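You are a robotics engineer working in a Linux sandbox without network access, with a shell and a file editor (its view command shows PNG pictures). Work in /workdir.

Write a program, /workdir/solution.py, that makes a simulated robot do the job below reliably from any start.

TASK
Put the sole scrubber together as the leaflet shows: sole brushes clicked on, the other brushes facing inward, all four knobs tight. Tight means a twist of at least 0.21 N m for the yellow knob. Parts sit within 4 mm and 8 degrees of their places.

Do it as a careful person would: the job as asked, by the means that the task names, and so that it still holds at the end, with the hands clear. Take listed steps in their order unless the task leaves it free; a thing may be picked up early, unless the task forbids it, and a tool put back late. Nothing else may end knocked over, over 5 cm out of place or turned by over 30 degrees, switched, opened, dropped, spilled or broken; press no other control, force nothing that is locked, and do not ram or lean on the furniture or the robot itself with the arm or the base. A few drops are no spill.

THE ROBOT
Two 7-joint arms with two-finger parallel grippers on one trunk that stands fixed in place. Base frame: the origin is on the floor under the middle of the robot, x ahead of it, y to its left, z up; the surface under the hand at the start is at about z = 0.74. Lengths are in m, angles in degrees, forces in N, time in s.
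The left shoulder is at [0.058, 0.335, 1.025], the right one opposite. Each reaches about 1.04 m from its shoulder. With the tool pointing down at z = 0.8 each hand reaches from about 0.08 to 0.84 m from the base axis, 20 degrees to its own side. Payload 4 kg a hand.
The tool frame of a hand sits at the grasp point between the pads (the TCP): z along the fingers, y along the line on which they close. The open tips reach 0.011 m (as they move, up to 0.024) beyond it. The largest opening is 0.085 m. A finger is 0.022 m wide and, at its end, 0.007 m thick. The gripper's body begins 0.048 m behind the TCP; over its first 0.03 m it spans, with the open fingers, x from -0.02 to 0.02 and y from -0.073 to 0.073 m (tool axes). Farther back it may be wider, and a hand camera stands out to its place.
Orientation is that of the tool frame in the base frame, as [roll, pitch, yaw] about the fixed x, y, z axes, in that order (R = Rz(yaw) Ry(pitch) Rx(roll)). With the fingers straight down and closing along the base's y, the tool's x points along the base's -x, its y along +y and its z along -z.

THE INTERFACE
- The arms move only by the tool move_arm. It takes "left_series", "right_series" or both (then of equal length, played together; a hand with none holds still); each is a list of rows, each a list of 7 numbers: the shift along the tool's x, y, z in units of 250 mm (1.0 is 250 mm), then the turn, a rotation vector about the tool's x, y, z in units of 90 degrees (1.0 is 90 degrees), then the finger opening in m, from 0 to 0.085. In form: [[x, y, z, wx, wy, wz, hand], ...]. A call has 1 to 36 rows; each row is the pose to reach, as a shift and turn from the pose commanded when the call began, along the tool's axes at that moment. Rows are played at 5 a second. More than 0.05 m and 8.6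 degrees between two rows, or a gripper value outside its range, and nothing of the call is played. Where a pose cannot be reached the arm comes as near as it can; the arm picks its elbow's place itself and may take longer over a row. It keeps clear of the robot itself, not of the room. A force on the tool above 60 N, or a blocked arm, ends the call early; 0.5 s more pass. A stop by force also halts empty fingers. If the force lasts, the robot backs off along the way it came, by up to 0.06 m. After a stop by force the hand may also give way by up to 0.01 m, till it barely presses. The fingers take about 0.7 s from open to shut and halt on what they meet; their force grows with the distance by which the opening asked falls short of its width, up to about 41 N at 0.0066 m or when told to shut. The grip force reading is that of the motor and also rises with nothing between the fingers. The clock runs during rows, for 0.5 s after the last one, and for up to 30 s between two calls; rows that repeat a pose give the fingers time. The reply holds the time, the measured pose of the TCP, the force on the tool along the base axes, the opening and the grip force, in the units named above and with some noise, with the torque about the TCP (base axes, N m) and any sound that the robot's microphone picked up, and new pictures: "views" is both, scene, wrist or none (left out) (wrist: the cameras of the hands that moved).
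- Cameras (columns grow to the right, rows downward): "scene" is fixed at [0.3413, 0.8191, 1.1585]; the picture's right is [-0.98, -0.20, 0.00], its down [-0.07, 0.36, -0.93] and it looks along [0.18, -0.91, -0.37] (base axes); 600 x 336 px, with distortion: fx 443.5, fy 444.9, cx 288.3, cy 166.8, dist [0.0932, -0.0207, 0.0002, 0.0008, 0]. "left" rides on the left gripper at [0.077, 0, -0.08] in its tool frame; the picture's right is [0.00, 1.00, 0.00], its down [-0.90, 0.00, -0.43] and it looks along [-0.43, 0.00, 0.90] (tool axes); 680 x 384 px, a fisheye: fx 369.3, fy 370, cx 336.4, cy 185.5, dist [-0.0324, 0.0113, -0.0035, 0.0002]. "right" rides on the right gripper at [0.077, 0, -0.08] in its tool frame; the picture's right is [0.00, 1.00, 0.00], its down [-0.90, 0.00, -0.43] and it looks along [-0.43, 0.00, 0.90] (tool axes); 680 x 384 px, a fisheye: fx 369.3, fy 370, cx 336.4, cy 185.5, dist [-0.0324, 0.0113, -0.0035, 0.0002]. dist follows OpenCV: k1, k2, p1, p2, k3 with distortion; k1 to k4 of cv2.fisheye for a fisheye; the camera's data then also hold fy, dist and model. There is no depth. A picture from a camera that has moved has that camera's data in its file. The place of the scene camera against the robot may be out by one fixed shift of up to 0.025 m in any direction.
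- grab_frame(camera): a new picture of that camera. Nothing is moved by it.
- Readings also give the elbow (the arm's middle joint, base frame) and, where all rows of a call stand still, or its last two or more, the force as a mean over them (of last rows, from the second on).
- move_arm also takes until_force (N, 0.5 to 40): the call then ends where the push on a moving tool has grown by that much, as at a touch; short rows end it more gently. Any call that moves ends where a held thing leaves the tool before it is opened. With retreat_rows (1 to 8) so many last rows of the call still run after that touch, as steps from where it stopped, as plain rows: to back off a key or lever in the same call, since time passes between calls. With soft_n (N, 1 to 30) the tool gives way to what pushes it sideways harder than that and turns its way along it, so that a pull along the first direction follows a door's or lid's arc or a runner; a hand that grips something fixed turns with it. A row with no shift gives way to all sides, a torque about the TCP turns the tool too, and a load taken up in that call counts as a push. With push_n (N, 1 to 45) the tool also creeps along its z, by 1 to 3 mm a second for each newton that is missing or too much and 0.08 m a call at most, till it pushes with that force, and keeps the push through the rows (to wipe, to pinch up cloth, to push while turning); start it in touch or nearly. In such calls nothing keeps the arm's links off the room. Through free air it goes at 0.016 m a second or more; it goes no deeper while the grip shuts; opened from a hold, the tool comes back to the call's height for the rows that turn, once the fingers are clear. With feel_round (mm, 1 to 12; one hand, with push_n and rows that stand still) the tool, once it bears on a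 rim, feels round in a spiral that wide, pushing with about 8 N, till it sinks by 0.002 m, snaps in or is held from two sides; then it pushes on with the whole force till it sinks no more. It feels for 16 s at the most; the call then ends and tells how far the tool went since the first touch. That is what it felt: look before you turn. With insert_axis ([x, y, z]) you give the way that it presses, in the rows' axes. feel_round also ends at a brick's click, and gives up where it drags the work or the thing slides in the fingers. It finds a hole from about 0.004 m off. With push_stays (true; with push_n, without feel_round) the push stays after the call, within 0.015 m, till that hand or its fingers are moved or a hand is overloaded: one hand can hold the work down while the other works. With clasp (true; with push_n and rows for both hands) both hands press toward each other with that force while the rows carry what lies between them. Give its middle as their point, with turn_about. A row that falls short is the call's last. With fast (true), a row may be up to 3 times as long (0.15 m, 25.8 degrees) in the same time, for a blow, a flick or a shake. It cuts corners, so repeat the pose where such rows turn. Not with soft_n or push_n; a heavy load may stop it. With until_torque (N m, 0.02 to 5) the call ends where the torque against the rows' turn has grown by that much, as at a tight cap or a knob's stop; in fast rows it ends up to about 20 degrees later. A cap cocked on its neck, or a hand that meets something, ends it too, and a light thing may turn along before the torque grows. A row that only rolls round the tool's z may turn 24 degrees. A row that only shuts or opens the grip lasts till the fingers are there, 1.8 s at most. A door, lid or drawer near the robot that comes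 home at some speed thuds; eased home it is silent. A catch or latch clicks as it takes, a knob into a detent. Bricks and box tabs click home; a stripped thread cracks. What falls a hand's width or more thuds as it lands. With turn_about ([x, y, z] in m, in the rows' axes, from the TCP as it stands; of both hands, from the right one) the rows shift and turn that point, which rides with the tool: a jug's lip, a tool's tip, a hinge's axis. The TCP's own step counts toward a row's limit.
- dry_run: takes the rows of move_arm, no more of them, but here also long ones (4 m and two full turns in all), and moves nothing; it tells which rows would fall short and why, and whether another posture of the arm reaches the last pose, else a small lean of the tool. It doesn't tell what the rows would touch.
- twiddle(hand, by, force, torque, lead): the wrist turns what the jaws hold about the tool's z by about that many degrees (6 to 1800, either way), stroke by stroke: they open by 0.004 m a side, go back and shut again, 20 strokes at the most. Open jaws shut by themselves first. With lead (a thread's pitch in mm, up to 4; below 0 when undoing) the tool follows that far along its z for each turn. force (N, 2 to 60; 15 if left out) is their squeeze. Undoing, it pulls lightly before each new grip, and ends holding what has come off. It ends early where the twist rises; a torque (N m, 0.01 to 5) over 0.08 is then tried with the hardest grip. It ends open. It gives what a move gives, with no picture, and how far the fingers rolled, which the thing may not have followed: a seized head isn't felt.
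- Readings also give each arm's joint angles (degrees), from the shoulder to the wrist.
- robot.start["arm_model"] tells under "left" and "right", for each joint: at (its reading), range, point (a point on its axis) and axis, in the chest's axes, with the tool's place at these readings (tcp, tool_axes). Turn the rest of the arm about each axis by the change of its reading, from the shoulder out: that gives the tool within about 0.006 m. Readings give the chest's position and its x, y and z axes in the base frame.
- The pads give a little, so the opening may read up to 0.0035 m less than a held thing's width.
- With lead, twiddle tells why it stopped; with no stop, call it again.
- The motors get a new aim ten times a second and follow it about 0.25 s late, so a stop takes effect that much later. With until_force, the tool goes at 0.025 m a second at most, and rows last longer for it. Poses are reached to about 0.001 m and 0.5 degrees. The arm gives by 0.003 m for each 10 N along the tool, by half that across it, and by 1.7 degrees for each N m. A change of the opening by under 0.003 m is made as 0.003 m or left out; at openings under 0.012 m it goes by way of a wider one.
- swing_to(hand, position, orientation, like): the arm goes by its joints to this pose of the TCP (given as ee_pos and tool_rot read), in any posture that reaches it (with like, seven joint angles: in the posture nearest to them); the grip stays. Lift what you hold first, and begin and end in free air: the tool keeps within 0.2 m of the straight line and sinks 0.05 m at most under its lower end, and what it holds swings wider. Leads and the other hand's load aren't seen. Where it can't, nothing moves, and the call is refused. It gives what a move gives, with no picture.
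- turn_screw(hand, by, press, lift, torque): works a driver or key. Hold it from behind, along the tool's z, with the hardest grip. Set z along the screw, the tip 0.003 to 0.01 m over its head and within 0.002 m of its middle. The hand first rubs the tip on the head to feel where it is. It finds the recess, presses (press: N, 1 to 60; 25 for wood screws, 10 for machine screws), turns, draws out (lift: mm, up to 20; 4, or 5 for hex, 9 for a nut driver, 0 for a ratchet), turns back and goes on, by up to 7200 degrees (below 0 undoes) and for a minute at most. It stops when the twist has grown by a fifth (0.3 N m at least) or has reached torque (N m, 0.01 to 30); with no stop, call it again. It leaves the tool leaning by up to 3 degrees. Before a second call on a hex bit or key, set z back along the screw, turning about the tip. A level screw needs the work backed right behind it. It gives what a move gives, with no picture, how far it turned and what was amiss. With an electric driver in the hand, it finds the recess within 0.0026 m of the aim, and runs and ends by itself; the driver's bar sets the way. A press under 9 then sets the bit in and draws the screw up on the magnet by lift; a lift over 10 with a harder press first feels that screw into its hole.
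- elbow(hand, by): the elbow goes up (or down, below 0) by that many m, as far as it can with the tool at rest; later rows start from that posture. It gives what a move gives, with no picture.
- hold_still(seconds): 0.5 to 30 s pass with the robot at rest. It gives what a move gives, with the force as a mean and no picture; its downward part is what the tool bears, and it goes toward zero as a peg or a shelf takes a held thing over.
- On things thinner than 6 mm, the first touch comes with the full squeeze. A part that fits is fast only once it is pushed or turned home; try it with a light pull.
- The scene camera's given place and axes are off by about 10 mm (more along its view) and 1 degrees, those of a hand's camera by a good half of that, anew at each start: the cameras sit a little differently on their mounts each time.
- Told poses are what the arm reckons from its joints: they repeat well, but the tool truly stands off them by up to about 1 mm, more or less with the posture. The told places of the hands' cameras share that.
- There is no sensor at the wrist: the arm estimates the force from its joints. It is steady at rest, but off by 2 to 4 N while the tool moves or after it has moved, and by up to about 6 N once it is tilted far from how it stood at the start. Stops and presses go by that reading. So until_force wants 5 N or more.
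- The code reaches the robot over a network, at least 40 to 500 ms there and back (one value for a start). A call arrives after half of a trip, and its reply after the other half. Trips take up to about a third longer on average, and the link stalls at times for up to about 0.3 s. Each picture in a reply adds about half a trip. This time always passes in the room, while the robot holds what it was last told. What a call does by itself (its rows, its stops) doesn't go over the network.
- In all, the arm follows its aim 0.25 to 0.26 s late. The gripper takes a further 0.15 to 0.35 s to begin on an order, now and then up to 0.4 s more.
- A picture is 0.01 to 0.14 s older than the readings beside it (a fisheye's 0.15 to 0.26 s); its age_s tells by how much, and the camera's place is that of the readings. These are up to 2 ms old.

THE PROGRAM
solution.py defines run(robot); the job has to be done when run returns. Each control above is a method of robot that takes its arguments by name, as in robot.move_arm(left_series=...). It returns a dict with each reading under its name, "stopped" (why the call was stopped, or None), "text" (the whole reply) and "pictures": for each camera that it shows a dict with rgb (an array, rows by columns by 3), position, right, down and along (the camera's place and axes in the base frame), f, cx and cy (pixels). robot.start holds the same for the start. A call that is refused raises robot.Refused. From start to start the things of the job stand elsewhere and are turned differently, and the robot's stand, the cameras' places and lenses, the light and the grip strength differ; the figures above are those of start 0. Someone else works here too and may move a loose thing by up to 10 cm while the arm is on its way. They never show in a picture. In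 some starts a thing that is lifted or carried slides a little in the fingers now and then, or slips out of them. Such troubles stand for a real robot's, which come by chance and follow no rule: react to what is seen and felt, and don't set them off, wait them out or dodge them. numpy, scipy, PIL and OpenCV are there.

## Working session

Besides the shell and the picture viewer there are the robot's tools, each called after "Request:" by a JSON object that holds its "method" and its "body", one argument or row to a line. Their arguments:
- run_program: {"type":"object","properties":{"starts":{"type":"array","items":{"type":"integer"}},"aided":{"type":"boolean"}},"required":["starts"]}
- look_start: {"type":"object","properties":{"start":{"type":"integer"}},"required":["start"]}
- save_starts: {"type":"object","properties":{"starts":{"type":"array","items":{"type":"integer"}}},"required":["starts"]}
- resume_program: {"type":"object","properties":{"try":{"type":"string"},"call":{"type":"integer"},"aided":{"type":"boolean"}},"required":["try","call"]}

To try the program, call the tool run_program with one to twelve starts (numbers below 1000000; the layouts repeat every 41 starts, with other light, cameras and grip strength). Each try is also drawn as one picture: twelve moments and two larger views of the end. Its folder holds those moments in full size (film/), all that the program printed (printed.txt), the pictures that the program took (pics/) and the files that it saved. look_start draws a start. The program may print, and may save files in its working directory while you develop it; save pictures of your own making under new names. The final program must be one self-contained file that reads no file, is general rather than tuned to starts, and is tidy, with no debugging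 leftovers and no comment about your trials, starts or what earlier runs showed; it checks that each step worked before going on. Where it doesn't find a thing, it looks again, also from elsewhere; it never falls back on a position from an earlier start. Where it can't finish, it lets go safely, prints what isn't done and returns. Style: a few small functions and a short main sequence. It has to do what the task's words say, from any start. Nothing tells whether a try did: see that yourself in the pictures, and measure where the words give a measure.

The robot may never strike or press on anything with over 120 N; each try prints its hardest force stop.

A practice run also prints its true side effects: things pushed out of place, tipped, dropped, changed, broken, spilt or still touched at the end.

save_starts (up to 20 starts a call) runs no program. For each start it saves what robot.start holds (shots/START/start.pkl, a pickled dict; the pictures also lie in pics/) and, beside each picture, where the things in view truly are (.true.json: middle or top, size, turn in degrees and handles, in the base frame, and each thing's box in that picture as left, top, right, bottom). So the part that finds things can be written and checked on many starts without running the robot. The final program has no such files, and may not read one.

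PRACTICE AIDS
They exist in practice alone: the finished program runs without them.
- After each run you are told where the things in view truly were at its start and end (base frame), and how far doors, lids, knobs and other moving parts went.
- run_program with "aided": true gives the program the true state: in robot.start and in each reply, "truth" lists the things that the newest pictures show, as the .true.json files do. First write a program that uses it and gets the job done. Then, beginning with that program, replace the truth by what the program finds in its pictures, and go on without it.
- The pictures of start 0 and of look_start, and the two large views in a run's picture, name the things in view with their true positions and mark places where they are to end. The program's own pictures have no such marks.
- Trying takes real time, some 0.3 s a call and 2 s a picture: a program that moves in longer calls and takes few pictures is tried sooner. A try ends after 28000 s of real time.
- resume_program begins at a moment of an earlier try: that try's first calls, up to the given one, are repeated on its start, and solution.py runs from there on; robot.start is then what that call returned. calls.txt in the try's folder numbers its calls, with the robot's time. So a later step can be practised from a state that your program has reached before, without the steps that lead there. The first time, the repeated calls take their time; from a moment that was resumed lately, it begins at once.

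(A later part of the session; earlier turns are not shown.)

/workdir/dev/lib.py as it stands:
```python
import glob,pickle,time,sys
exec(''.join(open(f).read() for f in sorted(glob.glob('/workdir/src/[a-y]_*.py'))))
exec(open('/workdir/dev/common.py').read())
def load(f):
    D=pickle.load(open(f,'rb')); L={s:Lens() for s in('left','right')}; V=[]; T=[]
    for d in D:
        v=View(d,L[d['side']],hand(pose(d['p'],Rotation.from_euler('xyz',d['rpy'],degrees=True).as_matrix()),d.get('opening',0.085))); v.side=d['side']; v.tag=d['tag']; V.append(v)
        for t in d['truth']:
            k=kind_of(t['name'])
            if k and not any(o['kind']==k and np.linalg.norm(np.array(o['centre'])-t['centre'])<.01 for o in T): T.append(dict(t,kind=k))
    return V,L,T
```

```bash
cd /workdir && cat src/f_bench.py
```

```text
# ---------------------------------------------------------------- the bench

# Where the left hand takes its pictures of the bench (x, y, z, yaw, pitch); the right hand mirrors it.
OVERVIEWS = [(0.47, 0.25, 1.06, 0, 25), (0.66, 0.25, 1.06, 0, 25), (0.62, 0.04, 1.0, -90, 20), (0.56, 0, 1.02, 75, 10)]
CLOSE_UPS = [(0.42, 0.08, 0.97, 0, 25), (0.44, 0.36, 0.97, 0, 25), (0.66, 0.38, 0.97, 0, 25), (0.64, 0.1, 0.97, 0, 25)]


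class Bench:
    """The arms, and what is known of the things before them."""

    def __init__(self, robot):
        self.arms = [Arm(robot, 'left'), Arm(robot, 'right')]
        self.base = self.area = None      # area: two corners of the patch on which the parts lay
        self.holders, self.loose, self.filled = [], [], []
        self.begun = None      # the seat to which a part was brought without the step being finished

    @property
    def unfilled(self):
        return [seat for seat in LEAFLET if not any(seat is other for other in self.filled)]

    @property
    def things(self):
        return [self.base, *self.holders, *self.loose, *map(self.seated, self.filled)]

    def missing(self, kind):
        return sum(seat.kind == kind for seat in self.unfilled) - sum(part.kind == kind for part in self.loose)

    def seated(self, seat):
        return Part(seat.kind, self.base.frame @ seat.frame)

    def other(self, arm):
        return self.arms[arm is self.arms[0]]

    def send(self, arm, tool):
        """Takes one arm high above a pose, with the other out of its way."""
        self.other(arm).park()
        arm.travel(tool)

    def look_from(self, arm, tool):
        self.send(arm, tool)
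        return arm.look()

    def check(self, part, views, reaches=(14, 9, 5, 3)):
        """Fits a part to new views, in which it has to be about where it was thought to be."""
        others = self.things + [arm.part for arm in self.arms if arm.part]
        require(correct(part, views, others, reaches) or toppled(part), f'the {part.kind} is not where it was')


def survey(bench, stations):
    for arm in bench.arms:
        arm.spread(WIDEST)
    return [bench.look_from(arm, pose((x, y * arm.sign, z), down(yaw * arm.sign, pitch)))
            for arm in bench.arms for x, y, z, yaw, pitch in stations]


def locate_base(bench, views):
    rough = next(sightings(BASE, RESTS[BASE][0], views), None)
    require(rough, 'the base is not in sight')
    if bench.area is None:
        for arm in bench.arms:
            bench.base = calibrate(arm.lens, [view for view in views if view.lens is arm.lens], rough)
    else:
        quarters = [rough.frame @ pose(turn=rot(UP, turn)) for turn in (0, 90, 180, 270)]
        turn = min(quarters, key=lambda frame: turn_between(frame, bench.base.frame))
        trials = [Part(BASE, frame) for frame in (bench.base.frame, turn)]
        for bench.base in trials:
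            fit([bench.base], views, bench.things, (24, 14, 9, 5, 3))
        bench.base = max(trials, key=lambda base: base.match)
    require(bench.base.match > 0.45, 'the base is not in full sight')


def locate_parts(bench, views, thorough):
    """Finds the parts that are still loose and tells whether all are there; only a thorough search minds every rest."""
    bench.loose = []
    locate_base(bench, views)
    for kind in (SIDE, TOE, KNOB, BLACK, CREAM, SLEEVE):
        rests = RESTS[kind] if thorough or kind == TOE else RESTS[kind][:1]
        bench.loose += find(kind, bench.missing(kind), views, bench.things, rests)
    if not bench.holders:
        standing = [Part(HOLDER, shifted(part.frame, UP * (TABLE - part.frame[2, 3])))
                    for part in bench.loose if part.kind == TOE and tilt(part.frame) < 12]
        bench.holders = standing or find(HOLDER, 1, views, bench.things, RESTS[HOLDER])
    return len(bench.loose) == len(bench.unfilled)


def refine(bench, views):
    """Sharpens the lenses on the parts with clean edges, and then all poses."""
    crisp = [bench.base] + [part for part in bench.loose if part.kind in (KNOB, SLEEVE, SIDE) and tilt(part.frame) < 1]
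    for arm in bench.arms if bench.area is None else []:
        fit(crisp, [view for view in views if view.lens is arm.lens], bench.things, (4, 3), arm.lens)
    fit([bench.base, *bench.loose], views, bench.things, (4, 3))


def study_toe_brush(bench, views):
    """A toe brush that lies on its bristles hides them from above, so it is looked at from both sides."""
    for toe in [part for part in bench.loose if part.kind == TOE and tilt(part.frame) > 12]:
        for arm in bench.arms:
            turns = [rot(UP, arm.sign * bearing) for bearing in (90, 70, 110, 50, 130)]
            tools = [pose(toe.middle + turn @ (0.24, 0, 0.2), turn @ down(0, -20)) for turn in turns]
            views = views + [bench.look_from(arm, tool) for tool in [tool for tool in tools if arm.strain(tool) < 0.7][:1]]
        bench.loose.remove(toe)
        bench.loose += find(TOE, 1, views, bench.things, RESTS[TOE], toe.middle[:2] - 0.1, toe.middle[:2] + 0.1) or [toe]


def take_stock(bench):
    """Looks the bench over; from nearer as well if a part is missing, or if it is not the first time."""
    views = survey(bench, OVERVIEWS)
    if bench.area is not None or not locate_parts(bench, views, thorough=False):
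        views += survey(bench, CLOSE_UPS)
        locate_parts(bench, views, thorough=True)
    refine(bench, views)
    study_toe_brush(bench, views)
    if bench.area is None:
        middles = np.array([thing.middle[:2] for thing in bench.things])
        bench.area = np.maximum(middles.min(0), (0, -0.36)), np.minimum(middles.max(0) + (0.03, 0.02), (0.73, 0.36))
```

```bash
cd /workdir && cat src/g_job.py
```

```text
# ---------------------------------------------------------------- handling

def approach(bench, arm, part, grip):
    """Brings the open fingers close before a grip on a part, correcting the part's pose by sight."""
    arm.spread(grip.opening)
    overview = bench.look_from(arm, backed(part.frame @ grip.frame, 0.055))
    bench.check(part, [overview])
    arm.move(arm.above(backed(part.frame @ grip.frame, 0.055), HOVER))
    arm.move(backed(part.frame @ grip.frame, 0.055))
    bench.check(part, [overview, arm.look()], (8, 5, 3))
    arm.move(backed(part.frame @ grip.frame, 0.04))


def straddle(arm, toe, grip):
    """Gets the fingers over the toe brush's whole length: one pushes its foot while the other comes down past its head."""
    def stage(push, lean, height):
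        tool = turned(shifted(grip.frame, Y * 0.004), -X, lean, Y * (TOE_BACK - 0.005))
        return toe.frame @ shifted(tool, (0, height, push))

    arm.move(stage(-0.005, 10, 0.015))
    require(not arm.feel(stage(-0.005, 10, 0)), 'a finger landed on something by the toe brush')
    arm.move(stage(0.003, 10, 0), 0.002)
    arm.follow([stage(0.003 * (1 + share), 10 * (1 - share), 0) for share in np.linspace(0.05, 1, 20)], until_force=15)
    arm.feel(stage(0.006, 0, -0.004), 15)


def pick(bench, part, way):
    arm, grip, part.frame = way.arm, way.grip, way.frame
    bench.loose.remove(part)
    approach(bench, arm, part, grip)
    if grip.width == WIDEST:
        straddle(arm, part, grip)
    else:
        arm.reach_for(part, grip)
    arm.grasp(part, grip)
    arm.rise()


def check_in_hand(bench, arm, view):
    """Notes it if the held part has slid between the pads or, as only the other hand's camera shows, pivoted."""
    part, seen = arm.part, Part(arm.part.kind, arm.part.frame)
    slides, others = ([0], []) if view.lens is arm.lens else ([0, 2, 4], [arm.gripper()])
    if part.kind != SLEEVE:
        correct(seen, [view], bench.things + others, (40, 30, 20, 12, 7, 4, 3), ways_of(arm.tool, slides))
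    if norm(seen.middle - part.middle) > 0.002 or turn_between(seen.frame, part.frame) > 1.5:
        part.frame, arm.hold = seen.frame, inv(arm.tool) @ seen.frame


def show(bench, arm):
    """Holds a brush before the other hand's camera, to see how it lies between the pads."""
    if arm.part.kind not in (KNOB, SLEEVE):
        viewer = bench.other(arm)
        bench.send(arm, pose((0.58, 0.03 * arm.sign, 0.99), rot(X, -22 * arm.sign) @ down(0)))
        viewer.swing(backed(pose(arm.part.middle, rot(X, 45 * arm.sign) @ down(0)), 0.19))
        check_in_hand(bench, arm, viewer.look())


def take_over(taker, giver, grip):
    """Closes in on the part in the other hand, correcting its place by sight, and grips it."""
    part, views = giver.part, []
    for distance in (0.11, 0.055):
        taker.move(backed(part.frame @ grip.frame, distance))
        views.append(taker.look())
        correct(part, views, [giver.gripper()], (14, 9, 5, 3), ways_of(taker.tool, [0, 1]))
    taker.move(backed(part.frame @ grip.frame, 0.04))
    taker.reach_for(part, grip)
    taker.grasp(part, grip)


def hand_over(bench, giver, put):
    """Passes the held part to the other arm in mid-air."""
    taker, grip = put.arm, put.grip
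    show(bench, giver)
    frame = meeting(giver, inv(giver.hold), taker, grip.frame)[1]
    require(frame is not None, f'the hands cannot meet on the {giver.part.kind}')
    beside = shifted(backed(frame @ grip.frame, 0.13), Y * taker.sign * 0.1)
    bench.send(giver, frame @ inv(giver.hold))
    taker.spread(grip.opening)
    taker.swing(beside)
    try:
        take_over(taker, giver, grip)
    except Trouble:
        taker.move(backed(taker.tool, 0.05))
        taker.move(beside)
        raise
    giver.let_go(0.014)
    giver.move(backed(giver.tool, 0.05), 0.005)
    giver.move(shifted(backed(giver.tool, 0.05), Y * giver.sign * 0.1))


def put_down(bench, arm, base, shunned=()):
    """Lowers the held part onto a handy place, clear of the scrubber with its base at that pose, and lets go."""
    show(bench, arm)
    holds = [Way(cost, arm, arm.grip._replace(frame=backed(inv(arm.hold), slack)), None) for cost, slack in ((0, 0), (5, 0.01))]
    place, best = removal(bench, arm.part.kind, holds, base, shunned)
    goal = best.put.frame @ inv(arm.hold)
    bench.send(arm, goal)
    arm.move(arm.above(goal, HOVER))
    arm.move(shifted(goal, UP * 0.04))
    arm.feel(shifted(goal, -UP * 0.012))
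    landed = gap(arm.tool, goal) < 0.01
    arm.let_go(0.012)
    arm.move(backed(arm.tool, 0.03), 0.01)
    arm.rise()
    require(landed, f'the {place.kind} did not come down as it should')
    bench.loose.append(place)
    return place


def relocate(bench, part, base):
    picks = sorted(pick_ways(bench.arms, part, bench.things), key=lambda way: way.cost)
    way, former = removal(bench, part.kind, picks, base)[1].pick, Part(part.kind, part.frame)
    pick(bench, part, way)
    if toppled(put_down(bench, way.arm, base, [former])):
        take_stock(bench)


def base_grips(bench, shift):
    """Grips to draw the base by: on the middle stud of its near end or, once that is covered, on the brush there."""
    if bench.filled:
        return [grip._replace(frame=LEAFLET[0].frame @ grip.frame) for grip in pinches(CREAM, 0)]
    stud = min(np.array(STUDS) / 1000, key=lambda stud: carry(bench.base.frame, (*stud, 0))[0])
    frames = [pose((*stud, 0.0395), down(yaw)) for yaw in (0, 90, 180, 270)]
    return [Grip(frame, 0.008, 0.03, 3 - 3 * abs((bench.base.frame @ frame)[:3, 1] @ unit(shift)), 'mount')
            for frame in frames]


def drag_base(bench, shift):
    base, handle = bench.base, Part(BASE, bench.base.frame)
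    way = cheapest(ways(bench.arms, handle, base_grips(bench, shift), bench.things))
    require(way, 'the base cannot be gripped')
    arm, grip = way.arm, way.grip
    approach(bench, arm, base, grip)
    arm.reach_for(base, grip)
    arm.grasp(handle, grip)
    start, arm.part = arm.tool, None
    arm.feel(shifted(start, shift), 38)
    arm.feel(shifted(start, shift + unit(shift) * 0.004), 38)
    base.frame = shifted(base.frame, (arm.tool - start)[:3, 3] * (1, 1, 0))
    arm.let_go(0.02)
    arm.rise()
    bench.check(base, [arm.look()], (30, 20, 12, 7, 4, 3))


def bring_base_near(bench):
    """The knobs can only be turned from straight above, so a base that stands too far off is drawn nearer."""
    for _ in range(12):
        if within_reach(bench.arms, bench.base):
            return
        shift = base_shift(bench)
        ahead = ahead_of(bench.base, shift, bench.loose)
        if ahead:
            relocate(bench, first_to_move(bench, ahead), Part(BASE, shifted(bench.base.frame, shift)))
        else:
            drag_base(bench, shift)
    raise Trouble('the base is still out of reach')


# ---------------------------------------------------------------- assembling

def on_post(arm):
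    """Whether the held knob is caught from both sides, as it is on a post; it ends midway between them."""
    start, stops = arm.tool, []
    for side in (0.009, -0.009):
        arm.feel(shifted(start, start[:3, 0] * side), stride=0.002)
        stops.append(arm.tool[:3, 3])
    arm.move(pose(np.mean(stops, 0), start[:3, :3]), 0.002)
    return norm(stops[0] - stops[1]) < 0.006 and tilt(arm.tool) > 175


def click_on(arm, goal):
    """Presses the held sole brush onto its studs, feeling round for them if need be; tells whether it clicked."""
    arm.heard = ''
    for options in ({}, {'feel_round': 5}, {}):
        arm.feel(lowered(arm.tool, goal))
        arm.press(30, **options)
        if 'snap' in arm.heard:
            return True
    return False


def lowered(tool, goal):
    """The pose straight below the tool, a little deeper than the goal."""
    return shifted(tool, UP * (goal[2, 3] - 0.007 - tool[2, 3]))


def slide_on(arm, goal):
    """Lowers the held part onto its posts or into its slot, feeling round where it catches; tells whether it is home."""
    for searches_left in (2, 1, 0):
        touched, height = arm.feel(lowered(arm.tool, goal)), arm.tool[2, 3]
        if touched and height - goal[2, 3] < (0.006 if arm.part.kind == TOE else 0.011) and (arm.part.kind != KNOB or on_post(arm)):
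            return True
        if not (touched and searches_left and (arm.press(8, feel_round=5) or arm.tool[2, 3] < height - 0.02)):
            return False


def tighten(arm):
    """Runs the knob in the fingers down its thread till the twist is well over what counts as tight."""
    start, arm.part = arm.tool[:3, 3], None
    for turns in range(1, 11):
        arm.heard = ''
        stopped = arm.call('twiddle', hand=arm.side, by=360, force=15, torque=0.45, lead=LEAD * 1000)
        arm.opening = arm.width
        if 'torque asked for' in stopped:
            return turns
        require('thud' not in arm.heard, 'a knob came off its post')
        arm.feel(pose(start - UP * LEAD * min(turns, 5), down(heading(arm.tool))), stride=0.002)
    raise Trouble('a knob does not get tight')


def finish_step(bench, seat, arm):
    """Lets go of a part in its seat; a knob is tightened first, and the toe brush is looked at afterwards."""
    if seat.kind == KNOB:
        tighten(arm)
    else:
        arm.let_go()
    if seat.kind == TOE:
        arm.move(backed(arm.tool, 0.06), 0.01)
        seen = bench.seated(seat)
        fit([seen], [arm.look()], bench.things, (20, 14, 9, 5, 3), freedom=ANY_WAY)
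        misses = norm(seen.corners - bench.seated(seat).corners, axis=1)
        require(seen.match > 0.45 and misses[4:8].max() < 0.007, 'the top of the toe brush is not where it should be')
    bench.filled.append(seat)
    bench.begun = None
    arm.rise()


def mount(bench, seat, way):
    """Takes the held part to its seat, lines it up by sight and puts it in."""
    arm, place = way.arm, inv(bench.base.frame) @ way.frame

    def goal(height=0.0):
        tool = bench.base.frame @ place @ inv(arm.hold)
        room = hand(tool, arm.width).distance(points_near(tool[:3, 3], bench.things))
        require(room > -0.002, f'the {seat.kind} has slid too far between the pads')
        return shifted(tool, UP * height)

    for attempt in range(4):
        if attempt or seat.kind == TOE:
            show(bench, arm)
        overview = bench.look_from(arm, goal())
        bench.check(bench.base, [overview])
        bench.begun = seat
        arm.move(arm.above(goal(), HOVER))
        arm.move(goal(seat.slide + 0.014))
        view = arm.look()
        check_in_hand(bench, arm, view)
        bench.check(bench.base, [overview, view], (8, 5, 3))
        arm.move(goal(seat.slide + 0.01))
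        if (click_on if seat.kind in (CREAM, BLACK) else slide_on)(arm, goal()):
            return finish_step(bench, seat, arm)
        arm.move(shifted(arm.tool, UP * (goal(seat.slide + 0.014) - arm.tool)[2, 3]), 0.01)
    raise Trouble(f'the {seat.kind} does not go into its place')


def resume_step(bench):
    """A part that has gone missing by its seat may be in it: it is felt for there, and its step is finished."""
    seat, bench.begun = bench.begun, None
    way = seat and bench.missing(seat.kind) and cheapest(seat_ways(bench.arms, seat, bench.base, bench.things))
    if way:
        arm, part, tool = way.arm, Part(seat.kind, way.frame), way.frame @ way.grip.frame
        arm.spread(way.grip.opening)
        bench.send(arm, tool)
        arm.move(arm.above(tool, HOVER + 0.02))
        arm.reach_for(part, way.grip)
        arm.grasp(part, way.grip)
        bench.begun = seat
        if seat.kind in (KNOB, SLEEVE):
            finish_step(bench, seat, arm)
        else:
            mount(bench, seat, way)


def fill_next_seat(bench):
    """Does the leaflet's next step, after moving what hinders it."""
    for _ in range(6):
        best, part, seat = choose(bench) or (None, None, bench.unfilled[0])
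        hindrance = in_the_way(bench, part, seat)
        if best and not hindrance:
            pick(bench, part, best.pick)
            if best.put.arm is not best.pick.arm:
                hand_over(bench, best.pick.arm, best.put)
            return mount(bench, seat, best.put)
        wanted = [hindrance] if hindrance else [part for part in bench.loose if part.kind == seat.kind]
        relocate(bench, first_to_move(bench, wanted), bench.base)
    raise Trouble(f'there is no way to bring a {seat.kind} to its place')


def free_hands(bench):
    """Takes the hands up, and puts down whatever they hold."""
    for arm in bench.arms:
        if arm.squeezing and not arm.part:
            arm.let_go(0.012)
        arm.rise()
    for arm in bench.arms:
        if arm.part:
            put_down(bench, arm, bench.base)


def assemble(bench):
    free_hands(bench)
    take_stock(bench)
    resume_step(bench)
    bring_base_near(bench)
    while bench.unfilled:
        fill_next_seat(bench)


def clear_off(bench):
    free_hands(bench)
    for arm in bench.arms:
        arm.park()


def persist(robot, bench, work, attempts):
    """Does some work, and begins it anew from where things stand whenever a step does not work out."""
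    for _ in range(attempts):
        try:
            return work(bench)
        except (Trouble, robot.Refused) as trouble:
            print(trouble)


def run(robot):
    bench = Bench(robot)
    persist(robot, bench, assemble, ATTEMPTS)
    persist(robot, bench, clear_off, 3)
    print('Not done: ' + ', '.join(seat.kind for seat in bench.unfilled) if bench.unfilled else 'The scrubber is together.')
```

```bash
cd /workdir && grep -n "def sort_colours" -A 22 src/c_vision.py; cat dev/debug.py; cat dev/common.py; cat make.sh; cat dev/sum.sh dev/lg.sh
```

```text
43:    def sort_colours(self):
44-        logs = np.log(cv2.GaussianBlur(self.picture['rgb'].astype(np.float32) + 10, (0, 0), 0.7))
45-        if self.lens.white is None:
46-            self.lens.white = self.table_colour(logs)
47-        logs -= self.lens.white
48-        light, red, blue = logs.mean(2), logs[..., 0] - logs[..., 1], logs[..., 2] - logs[..., 1]
49-        tint = np.hypot(red, blue)
50-        pale, hole = ramp(tint, 0.22, 0.12) * ramp(light, -0.5, -0.2), dark_spots(np.exp(light))
51-        rim = 1 - cv2.dilate(hole, np.ones((3, 3)))
52-        ground = cv2.morphologyEx(blur(light, 1), cv2.MORPH_OPEN, cv2.getStructuringElement(cv2.MORPH_ELLIPSE, (45, 45)))
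53-        return {
54-            'green': ramp(-red, 0.06, 0.24) * ramp(-blue, -0.02, 0.06),
55-            'yellow': ramp(-blue, 0.1, 0.65) * ramp(cv2.erode(blue, np.ones((5, 5))), -0.5, -0.6),
56-            'wood': ramp(-blue, 0.08, 0.26) * ramp(red, 0.02, 0.12) * ramp(red, 0.5, 0.38) * ramp(blue, -0.68, -0.55),
57-            'red': ramp(red + blue, 0.08, 0.35) * ramp(red, 0.08, 0.25),
58-            'blue': ramp(blue, 0.14, 0.34) * ramp(light, -0.3, -0.6),
59-            'black': ramp(np.exp(light), 0.6, 0.3) * ramp(tint, 0.22, 0.12),
60-            'cream': ramp(blur(red - blue, 1), 0.04, 0.12) * ramp(tint, 0.32, 0.24) * ramp(light, 0.15, 0.0),
61-            'bore': hole * ramp(blur(pale * rim, 2) / (blur(rim, 2) + 1e-6), 0.3, 0.6),
62-            'shine': ramp(light - ground, 0.08, 0.28) * ramp(light, -0.15, 0.05) * ramp(tint, 0.16, 0.1),
63-            'rough': ramp(blur(np.abs(light - blur(light, 1.5)), 1.5), 0.015, 0.045),
64-            'hole': hole,
65-            'pale': pale,

# ---- dev only
import pickle, time, traceback
LOG=[None]; TRUTH=[[]]; NOW=[0]; STOP=[None]; QUICK=[False]; PICS=[]; B=[None]
def log(*a):
    if LOG[0] is None: LOG[0]=open('log.txt','w')
    print('%6.0f'%NOW[0],*a,file=LOG[0],flush=True)
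class Spy:
    def __init__(s,r): s.r=r; s.start=r.start; s.Refused=r.Refused; s.n=0
    def __getattr__(s,name):
        def f(**k):
            s.n+=1
            try: r=getattr(s.r,name)(**k)
            except s.Refused as e: log('REFUSED',name,str(e)[:80]); raise
            if r.get('truth'): TRUTH[0]=r['truth']
            NOW[0]=r.get('time_s',NOW[0])
            if name!='grab_frame':
                side=k.get('hand') or ('left' if 'left_series' in k else 'right')
                extra=[l[:160] for l in r['text'].split('\n') if not l.startswith(('stop','time_s','left_','right_','chest','left joints','right joints'))]
                opts={a:b for a,b in k.items() if a in('until_force','push_n','feel_round','by')}
                log('   #%d'%s.n,name[:5],side[0],opts or '',np.round(r[side+'_ee_pos'],4).tolist(),[round(a) for a in r[side+'_tool_rot']],'w',r[side+'_grip_width'],'F',[round(a) for a in r[side+'_contact_force']],(r['stopped'] or '')[:110],extra or '')
            else:
                PICS.append(dict(r['pictures'][k['camera']],side=k['camera'],truth=r.get('truth'),n=s.n))
                log('   #%d look %s pic%d'%(s.n,k['camera'][0],len(PICS)-1))
            return r
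        return f
def wrap(name,after=None):
    g=globals()[name]
    def f(*a,**k):
        log(name,*[getattr(x,'kind',None) or getattr(x,'side','') for x in a if hasattr(x,'kind') or hasattr(x,'side')])
        r=g(*a,**k)
        if after: after(*a)
        if STOP[0] and STOP[0](name,B[0]): raise KeyboardInterrupt
        return r
    globals()[name]=f
def alltruth():
    T=[]
    for p in PICS[::-1][:8]:
        for t in p['truth'] or []:
            if kind_of(t['name']) and not any(o['name']==t['name'] and np.linalg.norm(np.array(o['centre'])-t['centre'])<.012 for o in T): T.append(t)
    return T
wrap('take_stock',lambda b:log('STOCK',*['\n        %s %s %s'%(p.kind,p.middle.round(3),err(p,alltruth())) for p in [b.base]+b.holders+b.loose],*['\n        ODD %s %s yaw %s tilt %s'%(t['name'],t['centre'],t['yaw'],t['tilt']) for t in alltruth() if t['tilt']>8]))
_cih=check_in_hand
def check_in_hand(b,arm,v):
    h=arm.hold; n=err(arm.part,TRUTH[0]); _cih(b,arm,v)
    log('INHAND before',n,'TAKEN' if arm.hold is not h else '')
for n in 'show pick straddle hand_over put_down relocate drag_base click_on slide_on mount fill_next_seat free_hands finish_step'.split(): wrap(n)
_tighten=tighten
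def tighten(arm):
    if not QUICK[0]: n=_tighten(arm); log('TIGHT',n); return n
    arm.part=None; arm.call('twiddle',hand=arm.side,by=120,force=15,torque=.45,lead=1.25); arm.opening=arm.width; return 6
_correct=correct
def correct(part,*a,**k):
    before=part.frame.copy(); r=_correct(part,*a,**k)
    log('CHECK',part.kind,'moved %.1f'%(gap(before,part.frame)*1000),err(part,TRUTH[0]),'' if r else 'AGAINST'); return r
_slide_on=slide_on
def slide_on(arm,goal):
    r=_slide_on(arm,goal); log('SLID',arm.part.kind,r,((arm.tool-goal)[:3,3]*1000).round(1),'turn %.1f'%turn_between(arm.tool,goal)); return r
def first(kind):
    L=[s for s in LEAFLET if s.kind==kind]; LEAFLET[:]=L+[s for s in LEAFLET if s.kind!=kind]
_on_post=on_post
def on_post(arm):
    r=_on_post(arm); log('ON_POST' if r else 'OFF_POST'); return r
_look=Arm.look
def look(s):
    v=_look(s); PICS[-1].update(tool=s.tool,width=s.width,offset=s.lens.offset.copy(),white=s.lens.white,things=[(p.kind,p.frame.copy()) for p in B[0].things] if B[0].base else []); return v
Arm.look=look
_init=Bench.__init__
def init(s,r): _init(s,r); B[0]=s
Bench.__init__=init
_T=Trouble.__init__
def tinit(s,m):
    _T(s,m); log('TROUBLE',m)
Trouble.__init__=tinit
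SKIP=[False]
_choose=choose
def choose(b):
    while SKIP[0] and len(b.unfilled)>1 and not any(p.kind==b.unfilled[0].kind for p in b.loose):
        log('SKIP',b.unfilled[0].kind); b.filled.append(b.unfilled[0])
    r=_choose(b)
    if r: log('CHOSE',r[1].kind,r[1].middle.round(3),*['%s p%.0f'%(w.arm.side,180-tilt(w.frame@w.grip.frame)) for w in r[0][1:]],'cost %.1f'%r[0].cost)
    return r
_run=run
def run(robot):
    np.set_printoptions(precision=4,suppress=True,linewidth=200)
    try: _run(Spy(robot))
    except KeyboardInterrupt: print('dev stop')
    except Exception: log(traceback.format_exc()); print(traceback.format_exc()[-400:])
    finally:
        for p in PICS: p['rgb']=cv2.imencode('.png',p['rgb'])[1] if False else None
        if B[0] and B[0].base: log('END',*['\n        FIN %s %s'%(p.kind,err(p,alltruth())) for p in []])
        pickle.dump(PICS,open('pics.pkl','wb'))
np.set_printoptions(precision=4,suppress=True,linewidth=200)
def kind_of(name):
    for k in MODELS:
        if k in name and 'leaflet' not in name: return k
LOCAL={BASE:(0,0,.052),CREAM:(0,0,.018),BLACK:(0,0,.018),TOE:(0,-.010,.0425),SLEEVE:(0,0,.0195),SIDE:(0,0,.02),KNOB:(0,0,.01),HOLDER:(0,0,.013)}
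def true_part(t):
    R=rot(UP,t['yaw']+30*(t['kind']==KNOB))@rot(X,t['tilt'] if t['kind']==TOE else 0)
    return Part(t['kind'],pose(np.array(t['centre'])-R@LOCAL[t['kind']],R))
def error(p,T):
    c=carry(p.frame,LOCAL[p.kind]); S=[t for t in T if kind_of(t['name'])==p.kind]
    if not S: return np.full(3,np.nan),np.nan,np.nan
    t=min(S,key=lambda t:np.linalg.norm(t['centre']-c)); per=PERIOD.get(p.kind,360)
    dy=(heading(p.frame)-t['yaw']-30*(p.kind==KNOB)+per/2)%per-per/2
    return (c-t['centre'])*1000, (0 if p.kind==SLEEVE else dy), tilt(p.frame)-t['tilt']
def err(p,T):
    e,y,t=error(p,T); return '%.1f,%.1f,%.1f y%.0f t%.0f m%.2f/%d'%(*e,y,t,p.match,p.shown)
def overlay(v,parts,z=3,reach=4):
    im=cv2.resize(v.picture['rgb'][...,::-1],None,fx=z,fy=z,interpolation=cv2.INTER_CUBIC)
    m=cv2.resize(v.free,None,fx=z,fy=z)<.5; im[m]=im[m]//2+40
    for p in parts:
        P,N,M=edge_misses(v,p,parts,reach); U=v.pixels(P)
        for u,n,m in zip(U,N,M):
            cv2.circle(im,tuple(np.round((u+.5)*z-.5).astype(int)),1,(0,255,0) if abs(m)<2 else (0,0,255),-1)
    return im
#!/bin/bash
# make.sh [dev]  -> solution.py
cd /workdir
cat src/[a-y]_*.py > solution.py
if [ -n "$1" ]; then cat dev/common.py dev/debug.py >> solution.py; echo "$2" >> solution.py; fi
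python3 -m py_compile solution.py && wc -l solution.py
#!/bin/bash
# sum.sh RUNPREFIX : short story of each try
for d in /workdir/runs/$1*; do echo "== $(basename $d) $(tail -2 $d/log.txt | grep -o '^ *[0-9]*' | tail -1) s, tight: $(grep TIGHT $d/log.txt | awk '{printf "%s ",$3}')"; grep -E "TROUBLE|ODD|SKIP|Error|REFUSED|^ *[0-9]+ (relocate|drag_base|hand_over)|thud|crack|AGAINST|OFF_POST" $d/log.txt | sed -e 's/; the commanded pose.*measured one//' -e 's/  */ /g' -e 's/#[0-9]* move_.*heard/heard/' | cut -c1-${2:-120}; done
#!/bin/bash
# lg.sh RUN [width]: log without looks, shortened
cat /workdir/runs/$1*/log.txt | grep -v " look " | sed -e 's/stopped in row \([0-9]*\) (\(left\|right\) hand): the force on the tool changed[^[]*/TOUCH\1/' -e 's/; the commanded pose is now the measured one//' -e "s/{'until_force': \([0-9]*\)}/uf\1/" -e 's/  */ /g' -e 's/move_ //' | cut -c1-${2:-170}
```

```bash
cd /workdir && cat dev/off.py dev/pic.py dev/t13.py; ls runs | tail -30; ls dev
```

```text
# pic.py RUN idx... : overlays of the believed things on the program's pictures -> dev/a.png
exec(open('/workdir/dev/lib.py').read())
def loadrun(run):
    d=glob.glob(f'/workdir/runs/{run}*')[0]; P=pickle.load(open(d+'/pics.pkl','rb'))
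    fs=[f for f in sorted(glob.glob(d+'/pics/*.png'),key=lambda f:int(f.split('/')[-1].split('_')[0])) if not f.split('/')[-1].startswith('000')]
    for p,f in zip(P,fs): p['file']=f
    return P
def view_of(p,lens=None):
    p['rgb']=cv2.imread(p['file'])[...,::-1].copy()
    if lens is None: lens=Lens(); lens.offset=p['offset']; lens.white=p['white']
    return View(p,lens,hand(p['tool'],p['width']))
def things_of(p): return [Part(k,f.copy()) for k,f in p['things']]
def truths_of(p): return [true_part(dict(t,kind=kind_of(t['name']))) for t in p['truth'] or [] if kind_of(t['name'])]
COUNT={SIDE:2,TOE:1,KNOB:4,BLACK:2,CREAM:1,SLEEVE:4}
def scene(a):
    if a.startswith('data'):
        V,L,T=load(a); V=[v for v in V if v.tag=='survey']
        rough=next(sightings(BASE,RESTS[BASE][0],V))
        for side in L: b=calibrate(L[side],[v for v in V if v.side==side],rough)
        return V,T,[b]
    run,i,j=a.split(':'); P=loadrun(run); last=P[-1]; off={p['side']:p for p in P}; P=P[int(i):int(j) if j else None]
    for p in P: p['offset']=off[p['side']]['offset']
    V=[view_of(p) for p in P]; T=[]
    for p in P[::-1]:
        for t in p['truth'] or []:
            k=kind_of(t['name'])
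            if k and t['centre'][2]>.7 and not any(o['kind']==k and norm(np.array(o['centre'])-t['centre'])<.012 for o in T): T.append(dict(t,kind=k))
    known=[p for p in things_of(P[-1] if P[-1]['things'] else last) if p.kind in (BASE,HOLDER) or (p.frame[2,3]>.751 and tilt(p.frame)<3)]
    return V,T,known
# pic.py RUN idx... : overlays of the believed things on the program's pictures -> dev/a.png
exec(open('/workdir/dev/lib.py').read())
def loadrun(run):
    d=glob.glob(f'/workdir/runs/{run}*')[0]; P=pickle.load(open(d+'/pics.pkl','rb'))
    fs=[f for f in sorted(glob.glob(d+'/pics/*.png'),key=lambda f:int(f.split('/')[-1].split('_')[0])) if not f.split('/')[-1].startswith('000')]
    for p,f in zip(P,fs): p['file']=f
    return P
def view_of(p,lens=None):
    p['rgb']=cv2.imread(p['file'])[...,::-1].copy()
    if lens is None: lens=Lens(); lens.offset=p['offset']; lens.white=p['white']
    return View(p,lens,hand(p['tool'],p['width']))
def things_of(p): return [Part(k,f.copy()) for k,f in p['things']]
def truths_of(p): return [true_part(dict(t,kind=kind_of(t['name']))) for t in p['truth'] or [] if kind_of(t['name'])]
if __name__=='__main__' and sys.argv[0].endswith('pic.py'):
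    P=loadrun(sys.argv[1]); ims=[]; raw='-r' in sys.argv; idx=[int(a) for a in sys.argv[2:] if a[0]!='-']
    for i in idx:
        v=view_of(P[i]); z=2 if len(idx)==1 else 1
        im=overlay(v,[] if raw else things_of(P[i]),z).copy(); cv2.putText(im,str(i),(5,16),0,0.5,(0,0,255),1); ims.append(im)
    c=1 if len(ims)==1 else 2
    while len(ims)%c: ims.append(ims[0]*0)
    cv2.imwrite('/workdir/dev/a.png',np.vstack([np.hstack(ims[i:i+c]) for i in range(0,len(ims),c)]))
exec(open('/workdir/dev/off.py').read())
if 1:
  only=[a[1:] for a in sys.argv[1:] if a[0]=='+']
  for a in sys.argv[1:]:
    if a[0]=='+': continue
    V,T,known=scene(a); o=[]; t0=time.time()
    for k in COUNT:
        if only and not any(w in k for w in only): continue
        n=COUNT[k]-sum(p.kind==k for p in known); F=find(k,n,V,known,RESTS[k]); known+=F
        if len(F)<n: o.append('MISSING %s (%d in truth)'%(k,sum(t['kind']==k for t in T)))
        for p in F:
            e,y,t=error(p,T); bad=norm(e)>3.5 or abs(t)>8 or (k in(TOE,) and abs(y)>8)
            if bad or tilt(p.frame)>1 or p.match<.7: o.append('%s%s t%.0f: %s M%.2f'%('BAD ' if bad else '',k,tilt(p.frame),err(p,T),merit(p,V)))
    print(a,'%.0fs'%(time.time()-t0),*['\n    '+x for x in o],flush=True)
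023_start21
024_start1
024_start10
024_start11
024_start13
024_start14
024_start24
024_start29
024_start3
024_start5
024_start9
025_start29
026_start29
027_start12
027_start16
027_start2
027_start8
028_start23
028_start7
029_start23
029_start5
029_start7
030_start15
030_start23
030_start4
030_start6
031_start15
031_start23
031_start4
031_start6
a.png
arm.py
b.png
ba.py
ba2.py
base.py
c.png
cam.py
collect.py
common.py
crops.py
debug.py
e_drop.py
e_knob.py
lg.sh
lib.py
mont.py
obs.pkl
off.py
off_r0.npy
ov.py
pic.py
plan_sheet.py
s_l0.png
s_r0.png
s_r1.png
s_s0.png
sheet.py
sim.py
src_v1
src_v2a
sum.sh
t1.py
t10.py
t11.py
t12.py
t13.py
t14.py
t15.py
t16.py
t17.py
t18.py
t19.py
t2.py
t3.py
t4.py
t5.py
t6.py
t7.py
t8.py
t9.py
truth.py
x.sh
zoom.py
```

View /workdir/start0/pics/000_scene.png

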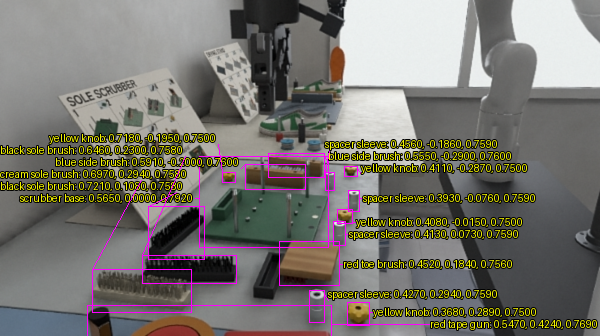

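```bash
cd /workdir && grep -n "SLID\|TROUBLE" runs/031_start15/log.txt | head -30; echo; dev/lg.sh 031_start15 | grep -n "mount side" 
```

```text
234:   305 SLID toe brush True [-0.1  0.6  2.2] turn 0.2
269:   345 SLID sleeve True [ 0.6 -0.4 -0.1] turn 0.3
303:   390 SLID sleeve True [ 0.5  0.1 -0.1] turn 0.1
335:   422 SLID sleeve True [-0.3  0.1 -0.3] turn 0.5
368:   460 SLID sleeve True [-0.3 -0.7  0. ] turn 0.5
403:   495 SLID side brush True [-0.6 -0.   0.3] turn 0.3
440:   549 SLID side brush True [-7.  -9.  -0.7] turn 8.8
479:   585 SLID knob True [-0.2  0.9  2.3] turn 0.2
537:   857 SLID knob True [-2.8  0.9 -0. ] turn 1.1
587:  1111 SLID knob True [0.5 0.6 0.2] turn 0.2
638:  1369 SLID knob True [-0.3 -0.3  0. ] turn 0.2

338: 484 mount side brush
367: 512 mount side brush
```

```bash
cd /workdir && dev/lg.sh 031_start23 200 | grep -v "^ *\(cream\|black\|toe\|sleeve\|side\|knob\|base\|holder\|ODD\)" | grep -B25 -A8 -m1 REFUSED; grep -h "SLID side\|SLID toe" runs/0{2,3}*/log.txt | awk '{$1="";print}' | sort | head -80
```

```text
 310 show right
 316 #139 swing r [0.4766, -0.0073, 0.9774] [-180, -30, 90] w 0.02 F [0, 3, 0] 
 317 #140 r [0.4766, -0.0067, 0.9029] [180, -30, 90] w 0.02 F [-2, 3, 2] 
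 319 #141 r [0.4771, -0.0067, 0.8276] [180, -30, 90] w 0.02 F [-2, 3, 1] 
 322 #142 r uf6 [0.4765, -0.0065, 0.787] [-180, -30, 90] w 0.02 F [-2, 2, 2] TOUCH13
 324 #143 r [0.4766, -0.0064, 0.787] [-180, -30, 90] w 0.032 F [-1, 2, 2] 
 325 #144 r [0.4774, -0.0216, 0.8134] [-180, -30, 90] w 0.032 F [-1, 3, 1] 
 327 #145 r [0.477, -0.0221, 0.8821] [180, -30, 90] w 0.032 F [-1, 2, 1] 
 328 #146 r [0.4771, -0.0222, 0.956] [180, -30, 90] w 0.032 F [-2, 2, 0] 
 328 relocate toe brush base
 328 pick toe brush
 332 #147 l [0.3601, 0.4999, 1.1] [180, 0, 30] w 0.0424 F [-1, 0, 0] 
 337 #148 swing r [0.3603, -0.5005, 1.1] [180, 0, -30] w 0.032 F [0, 0, 0] 
 354 #149 swing l [0.6091, 0.27, 0.9678] [136, -15, -54] w 0.0424 F [0, 0, 3] 
 354 CHECK toe brush moved 0.6 1.2,-0.0,-0.9 y-1 t1 m0.95/126 
 356 #151 l [0.6233, 0.272, 0.8947] [136, -14, -54] w 0.0424 F [0, -1, 2] 
 358 #152 l [0.6286, 0.2725, 0.836] [136, -14, -55] w 0.0424 F [-1, -1, 2] 
 358 CHECK toe brush moved 0.1 1.1,-0.0,-0.9 y-1 t1 m0.70/124 
 360 #154 l [0.6221, 0.264, 0.8256] [136, -14, -55] w 0.0424 F [-1, -1, 2] 
 363 #155 l uf6 [0.6031, 0.2429, 0.797] [136, -14, -55] w 0.0424 F [-2, -2, 2] 
 364 #156 l [0.6034, 0.2429, 0.7976] [136, -14, -55] w 0.032 F [-1, -1, 2] 
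 366 #157 l [0.6031, 0.2424, 0.9151] [136, -14, -55] w 0.032 F [-1, 0, 1] 
 368 #158 l [0.6034, 0.2429, 0.988] [136, -14, -54] w 0.032 F [-3, -2, 0] 
 368 put_down left base
 368 show left
 368 REFUSED swing_to it found no way there; nothing moved
 368 REFUSED swing_to it found no way there; nothing moved
 368 free_hands
 368 put_down left base
 368 show left
 368 REFUSED swing_to it found no way there; nothing moved
 368 REFUSED swing_to it found no way there; nothing moved
 368 free_hands
 368 put_down left base
 SLID side brush True [ 0.7 -2. 2.9] turn 3.4
 SLID side brush True [ 0.9 1.4 -0.6] turn 1.2
 SLID side brush True [ 1.9 1.6 -0.4] turn 2.6
 SLID side brush True [-0.6 -0. 0.3] turn 0.3
 SLID side brush True [-7. -9. -0.7] turn 8.8
 SLID toe brush True [ 1.1 -0.4 0.1] turn 0.3
 SLID toe brush True [-0.1 -1. -1.3] turn 0.3
 SLID toe brush True [-0.1 0.6 2.2] turn 0.2
 SLID toe brush True [-0.3 -1.3 -0.1] turn 0.5
 SLID toe brush True [-0.7 0.5 0.5] turn 0.3
 SLID toe brush True [-2.1 0.1 -0. ] turn 0.7
 SLID toe brush True [-2.4 0.4 -0.5] turn 0.2
 SLID toe brush True [-2.5 -0.7 1.2] turn 0.6
 SLID toe brush True [0.6 0.8 3.8] turn 0.4
```

```bash
cd /workdir && dev/lg.sh 031_start15 230 | sed -n 338,386p; cat runs/031_start23/calls.txt | sed -n 145,162p | cut -c1-400
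```

```text
 484 mount side brush
 487 #254 swing r [0.5931, -0.1304, 0.9627] [180, 0, -13] w 0.05 F [2, -4, 0] 
 487 CHECK base moved 1.1 -2.1,0.5,0.0 y-1 t0 m0.91/80 
 488 #256 r [0.5911, -0.131, 0.8898] [-180, 0, -12] w 0.05 F [-1, -2, -1] 
 490 #257 r [0.5924, -0.1304, 0.8899] [180, 0, -13] w 0.05 F [1, -3, -1] 
 490 CHECK side brush moved 0.0 -1.6,-0.2,0.3 y0 t-1 m0.33/141 AGAINST
 490 INHAND before -1.6,-0.2,0.3 y0 t-1 m0.88/230 
 490 CHECK base moved 0.2 -1.8,0.5,0.0 y-0 t0 m0.88/56 
 491 #259 r [0.5912, -0.1311, 0.8867] [-180, 0, -12] w 0.05 F [0, -2, 0] 
 491 slide_on right
 495 #260 r uf6 [0.5914, -0.1308, 0.8259] [-180, 0, -12] w 0.05 F [-1, -4, 2] TOUCH19
 495 SLID side brush True [-0.6 -0. 0.3] turn 0.3
 495 finish_step side brush right
 496 #261 r [0.5914, -0.1308, 0.8258] [-180, 0, -12] w 0.0592 F [-1, -4, 1] 
 497 #262 r [0.5918, -0.1304, 0.8759] [-180, 0, -12] w 0.0592 F [0, -3, -1] 
 499 #263 r [0.592, -0.1307, 0.9489] [-180, 0, -12] w 0.0592 F [-2, -3, 0] 
 499 fill_next_seat
 499 CHOSE side brush [ 0.657 -0.247 0.76 ] right p0 right p0 cost 1.3
 499 pick side brush
 501 #264 swing r [0.6567, -0.2478, 0.9491] [-180, 0, -3] w 0.0592 F [0, -3, 0] 
 501 CHECK side brush moved 0.2 -1.4,-0.1,0.0 y1 t-1 m0.97/230 
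 502 #266 r [0.6569, -0.248, 0.8754] [180, 0, -3] w 0.0592 F [1, -2, 0] 
 504 #267 r [0.6561, -0.2476, 0.8276] [180, 0, -2] w 0.0592 F [0, -2, 0] 
 504 CHECK side brush moved 1.0 -2.3,0.5,0.0 y0 t-1 m0.92/194 
 505 #269 r [0.6563, -0.2476, 0.8125] [180, 0, -3] w 0.0592 F [0, -3, 1] 
 508 #270 r uf6 [0.6556, -0.2473, 0.7726] [180, 0, -3] w 0.0592 F [-1, -3, 1] 
 509 #271 r [0.6556, -0.2473, 0.7726] [180, 0, -3] w 0.05 F [0, -3, 1] 
 510 #272 r [0.655, -0.2474, 0.8895] [180, 0, -3] w 0.05 F [0, -2, -2] 
 512 #273 r [0.6554, -0.2475, 0.9634] [180, 0, -3] w 0.05 F [1, -3, -1] 
 512 mount side brush
 514 #274 swing r [0.6271, 0.0273, 0.962] [-180, 0, -12] w 0.05 F [-1, -4, -2] 
 514 CHECK base moved 1.2 -1.0,1.3,0.0 y-1 t0 m0.87/45 
 516 #276 r [0.6279, 0.0273, 0.8909] [180, 0, -13] w 0.05 F [-1, -2, -1] 
 517 #277 r [0.6283, 0.0282, 0.8895] [180, 0, -13] w 0.05 F [0, -1, -1] 
 517 CHECK side brush moved 0.5 -1.2,-0.2,-0.1 y0 t-1 m0.48/104 
 517 INHAND before -1.8,-0.1,-0.1 y0 t-1 m0.92/194 
 517 CHECK base moved 0.1 -1.0,1.5,0.0 y-1 t0 m0.54/24 
 518 #279 r [0.6285, 0.0275, 0.8871] [-180, 0, -13] w 0.05 F [1, -1, -1] 
 518 slide_on right
 520 #280 r uf6 [0.6284, 0.0273, 0.8764] [-180, 0, -13] w 0.05 F [0, -2, 0] TOUCH5
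 528 #281 r {'push_n': 8, 'feel_round': 5} [0.6213, 0.0221, 0.8702] [-177, -6, -17] w 0.05 F [1, -3, 0] stopped in row 4 (right hand): it sank and bears again, or is held from two sides; the commanded pose is now t ['the right too
 530 #282 r uf6 [0.6209, 0.0221, 0.8698] [-177, -6, -17] w 0.05 F [0, -4, 0] TOUCH3
 548 #283 r {'push_n': 8, 'feel_round': 5} [0.6214, 0.0188, 0.8249] [-178, 1, -21] w 0.05 F [1, -3, 1] stopped in row 4 (right hand): it sank and bears again, or is held from two sides; the commanded pose is now t ['the right tool
 549 #284 r uf6 [0.6214, 0.0188, 0.8249] [-178, 1, -21] w 0.05 F [1, -2, 1] TOUCH3
 549 SLID side brush True [-7. -9. -0.7] turn 8.8
 549 finish_step side brush right
 550 #285 r [0.6213, 0.0188, 0.8248] [-178, 1, -21] w 0.0592 F [0, -2, 0] 
 551 #286 r [0.6217, 0.0183, 0.878] [-178, 1, -21] w 0.0592 F [1, -2, 1] 
 552 #287 r [0.6211, 0.0183, 0.95] [-178, 1, -21] w 0.0592 F [2, -1, 0] 
145 326.9 s move_arm
146 328.5 s move_arm
147 331.6 s move_arm
148 337.2 s swing_to
149 354.2 s swing_to
150 354.5 s grab_frame
151 356.3 s move_arm
152 357.9 s move_arm
153 358.1 s grab_frame
154 359.6 s move_arm
155 362.8 s move_arm
156 364.4 s move_arm
157 366.3 s move_arm
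158 368.2 s move_arm
```

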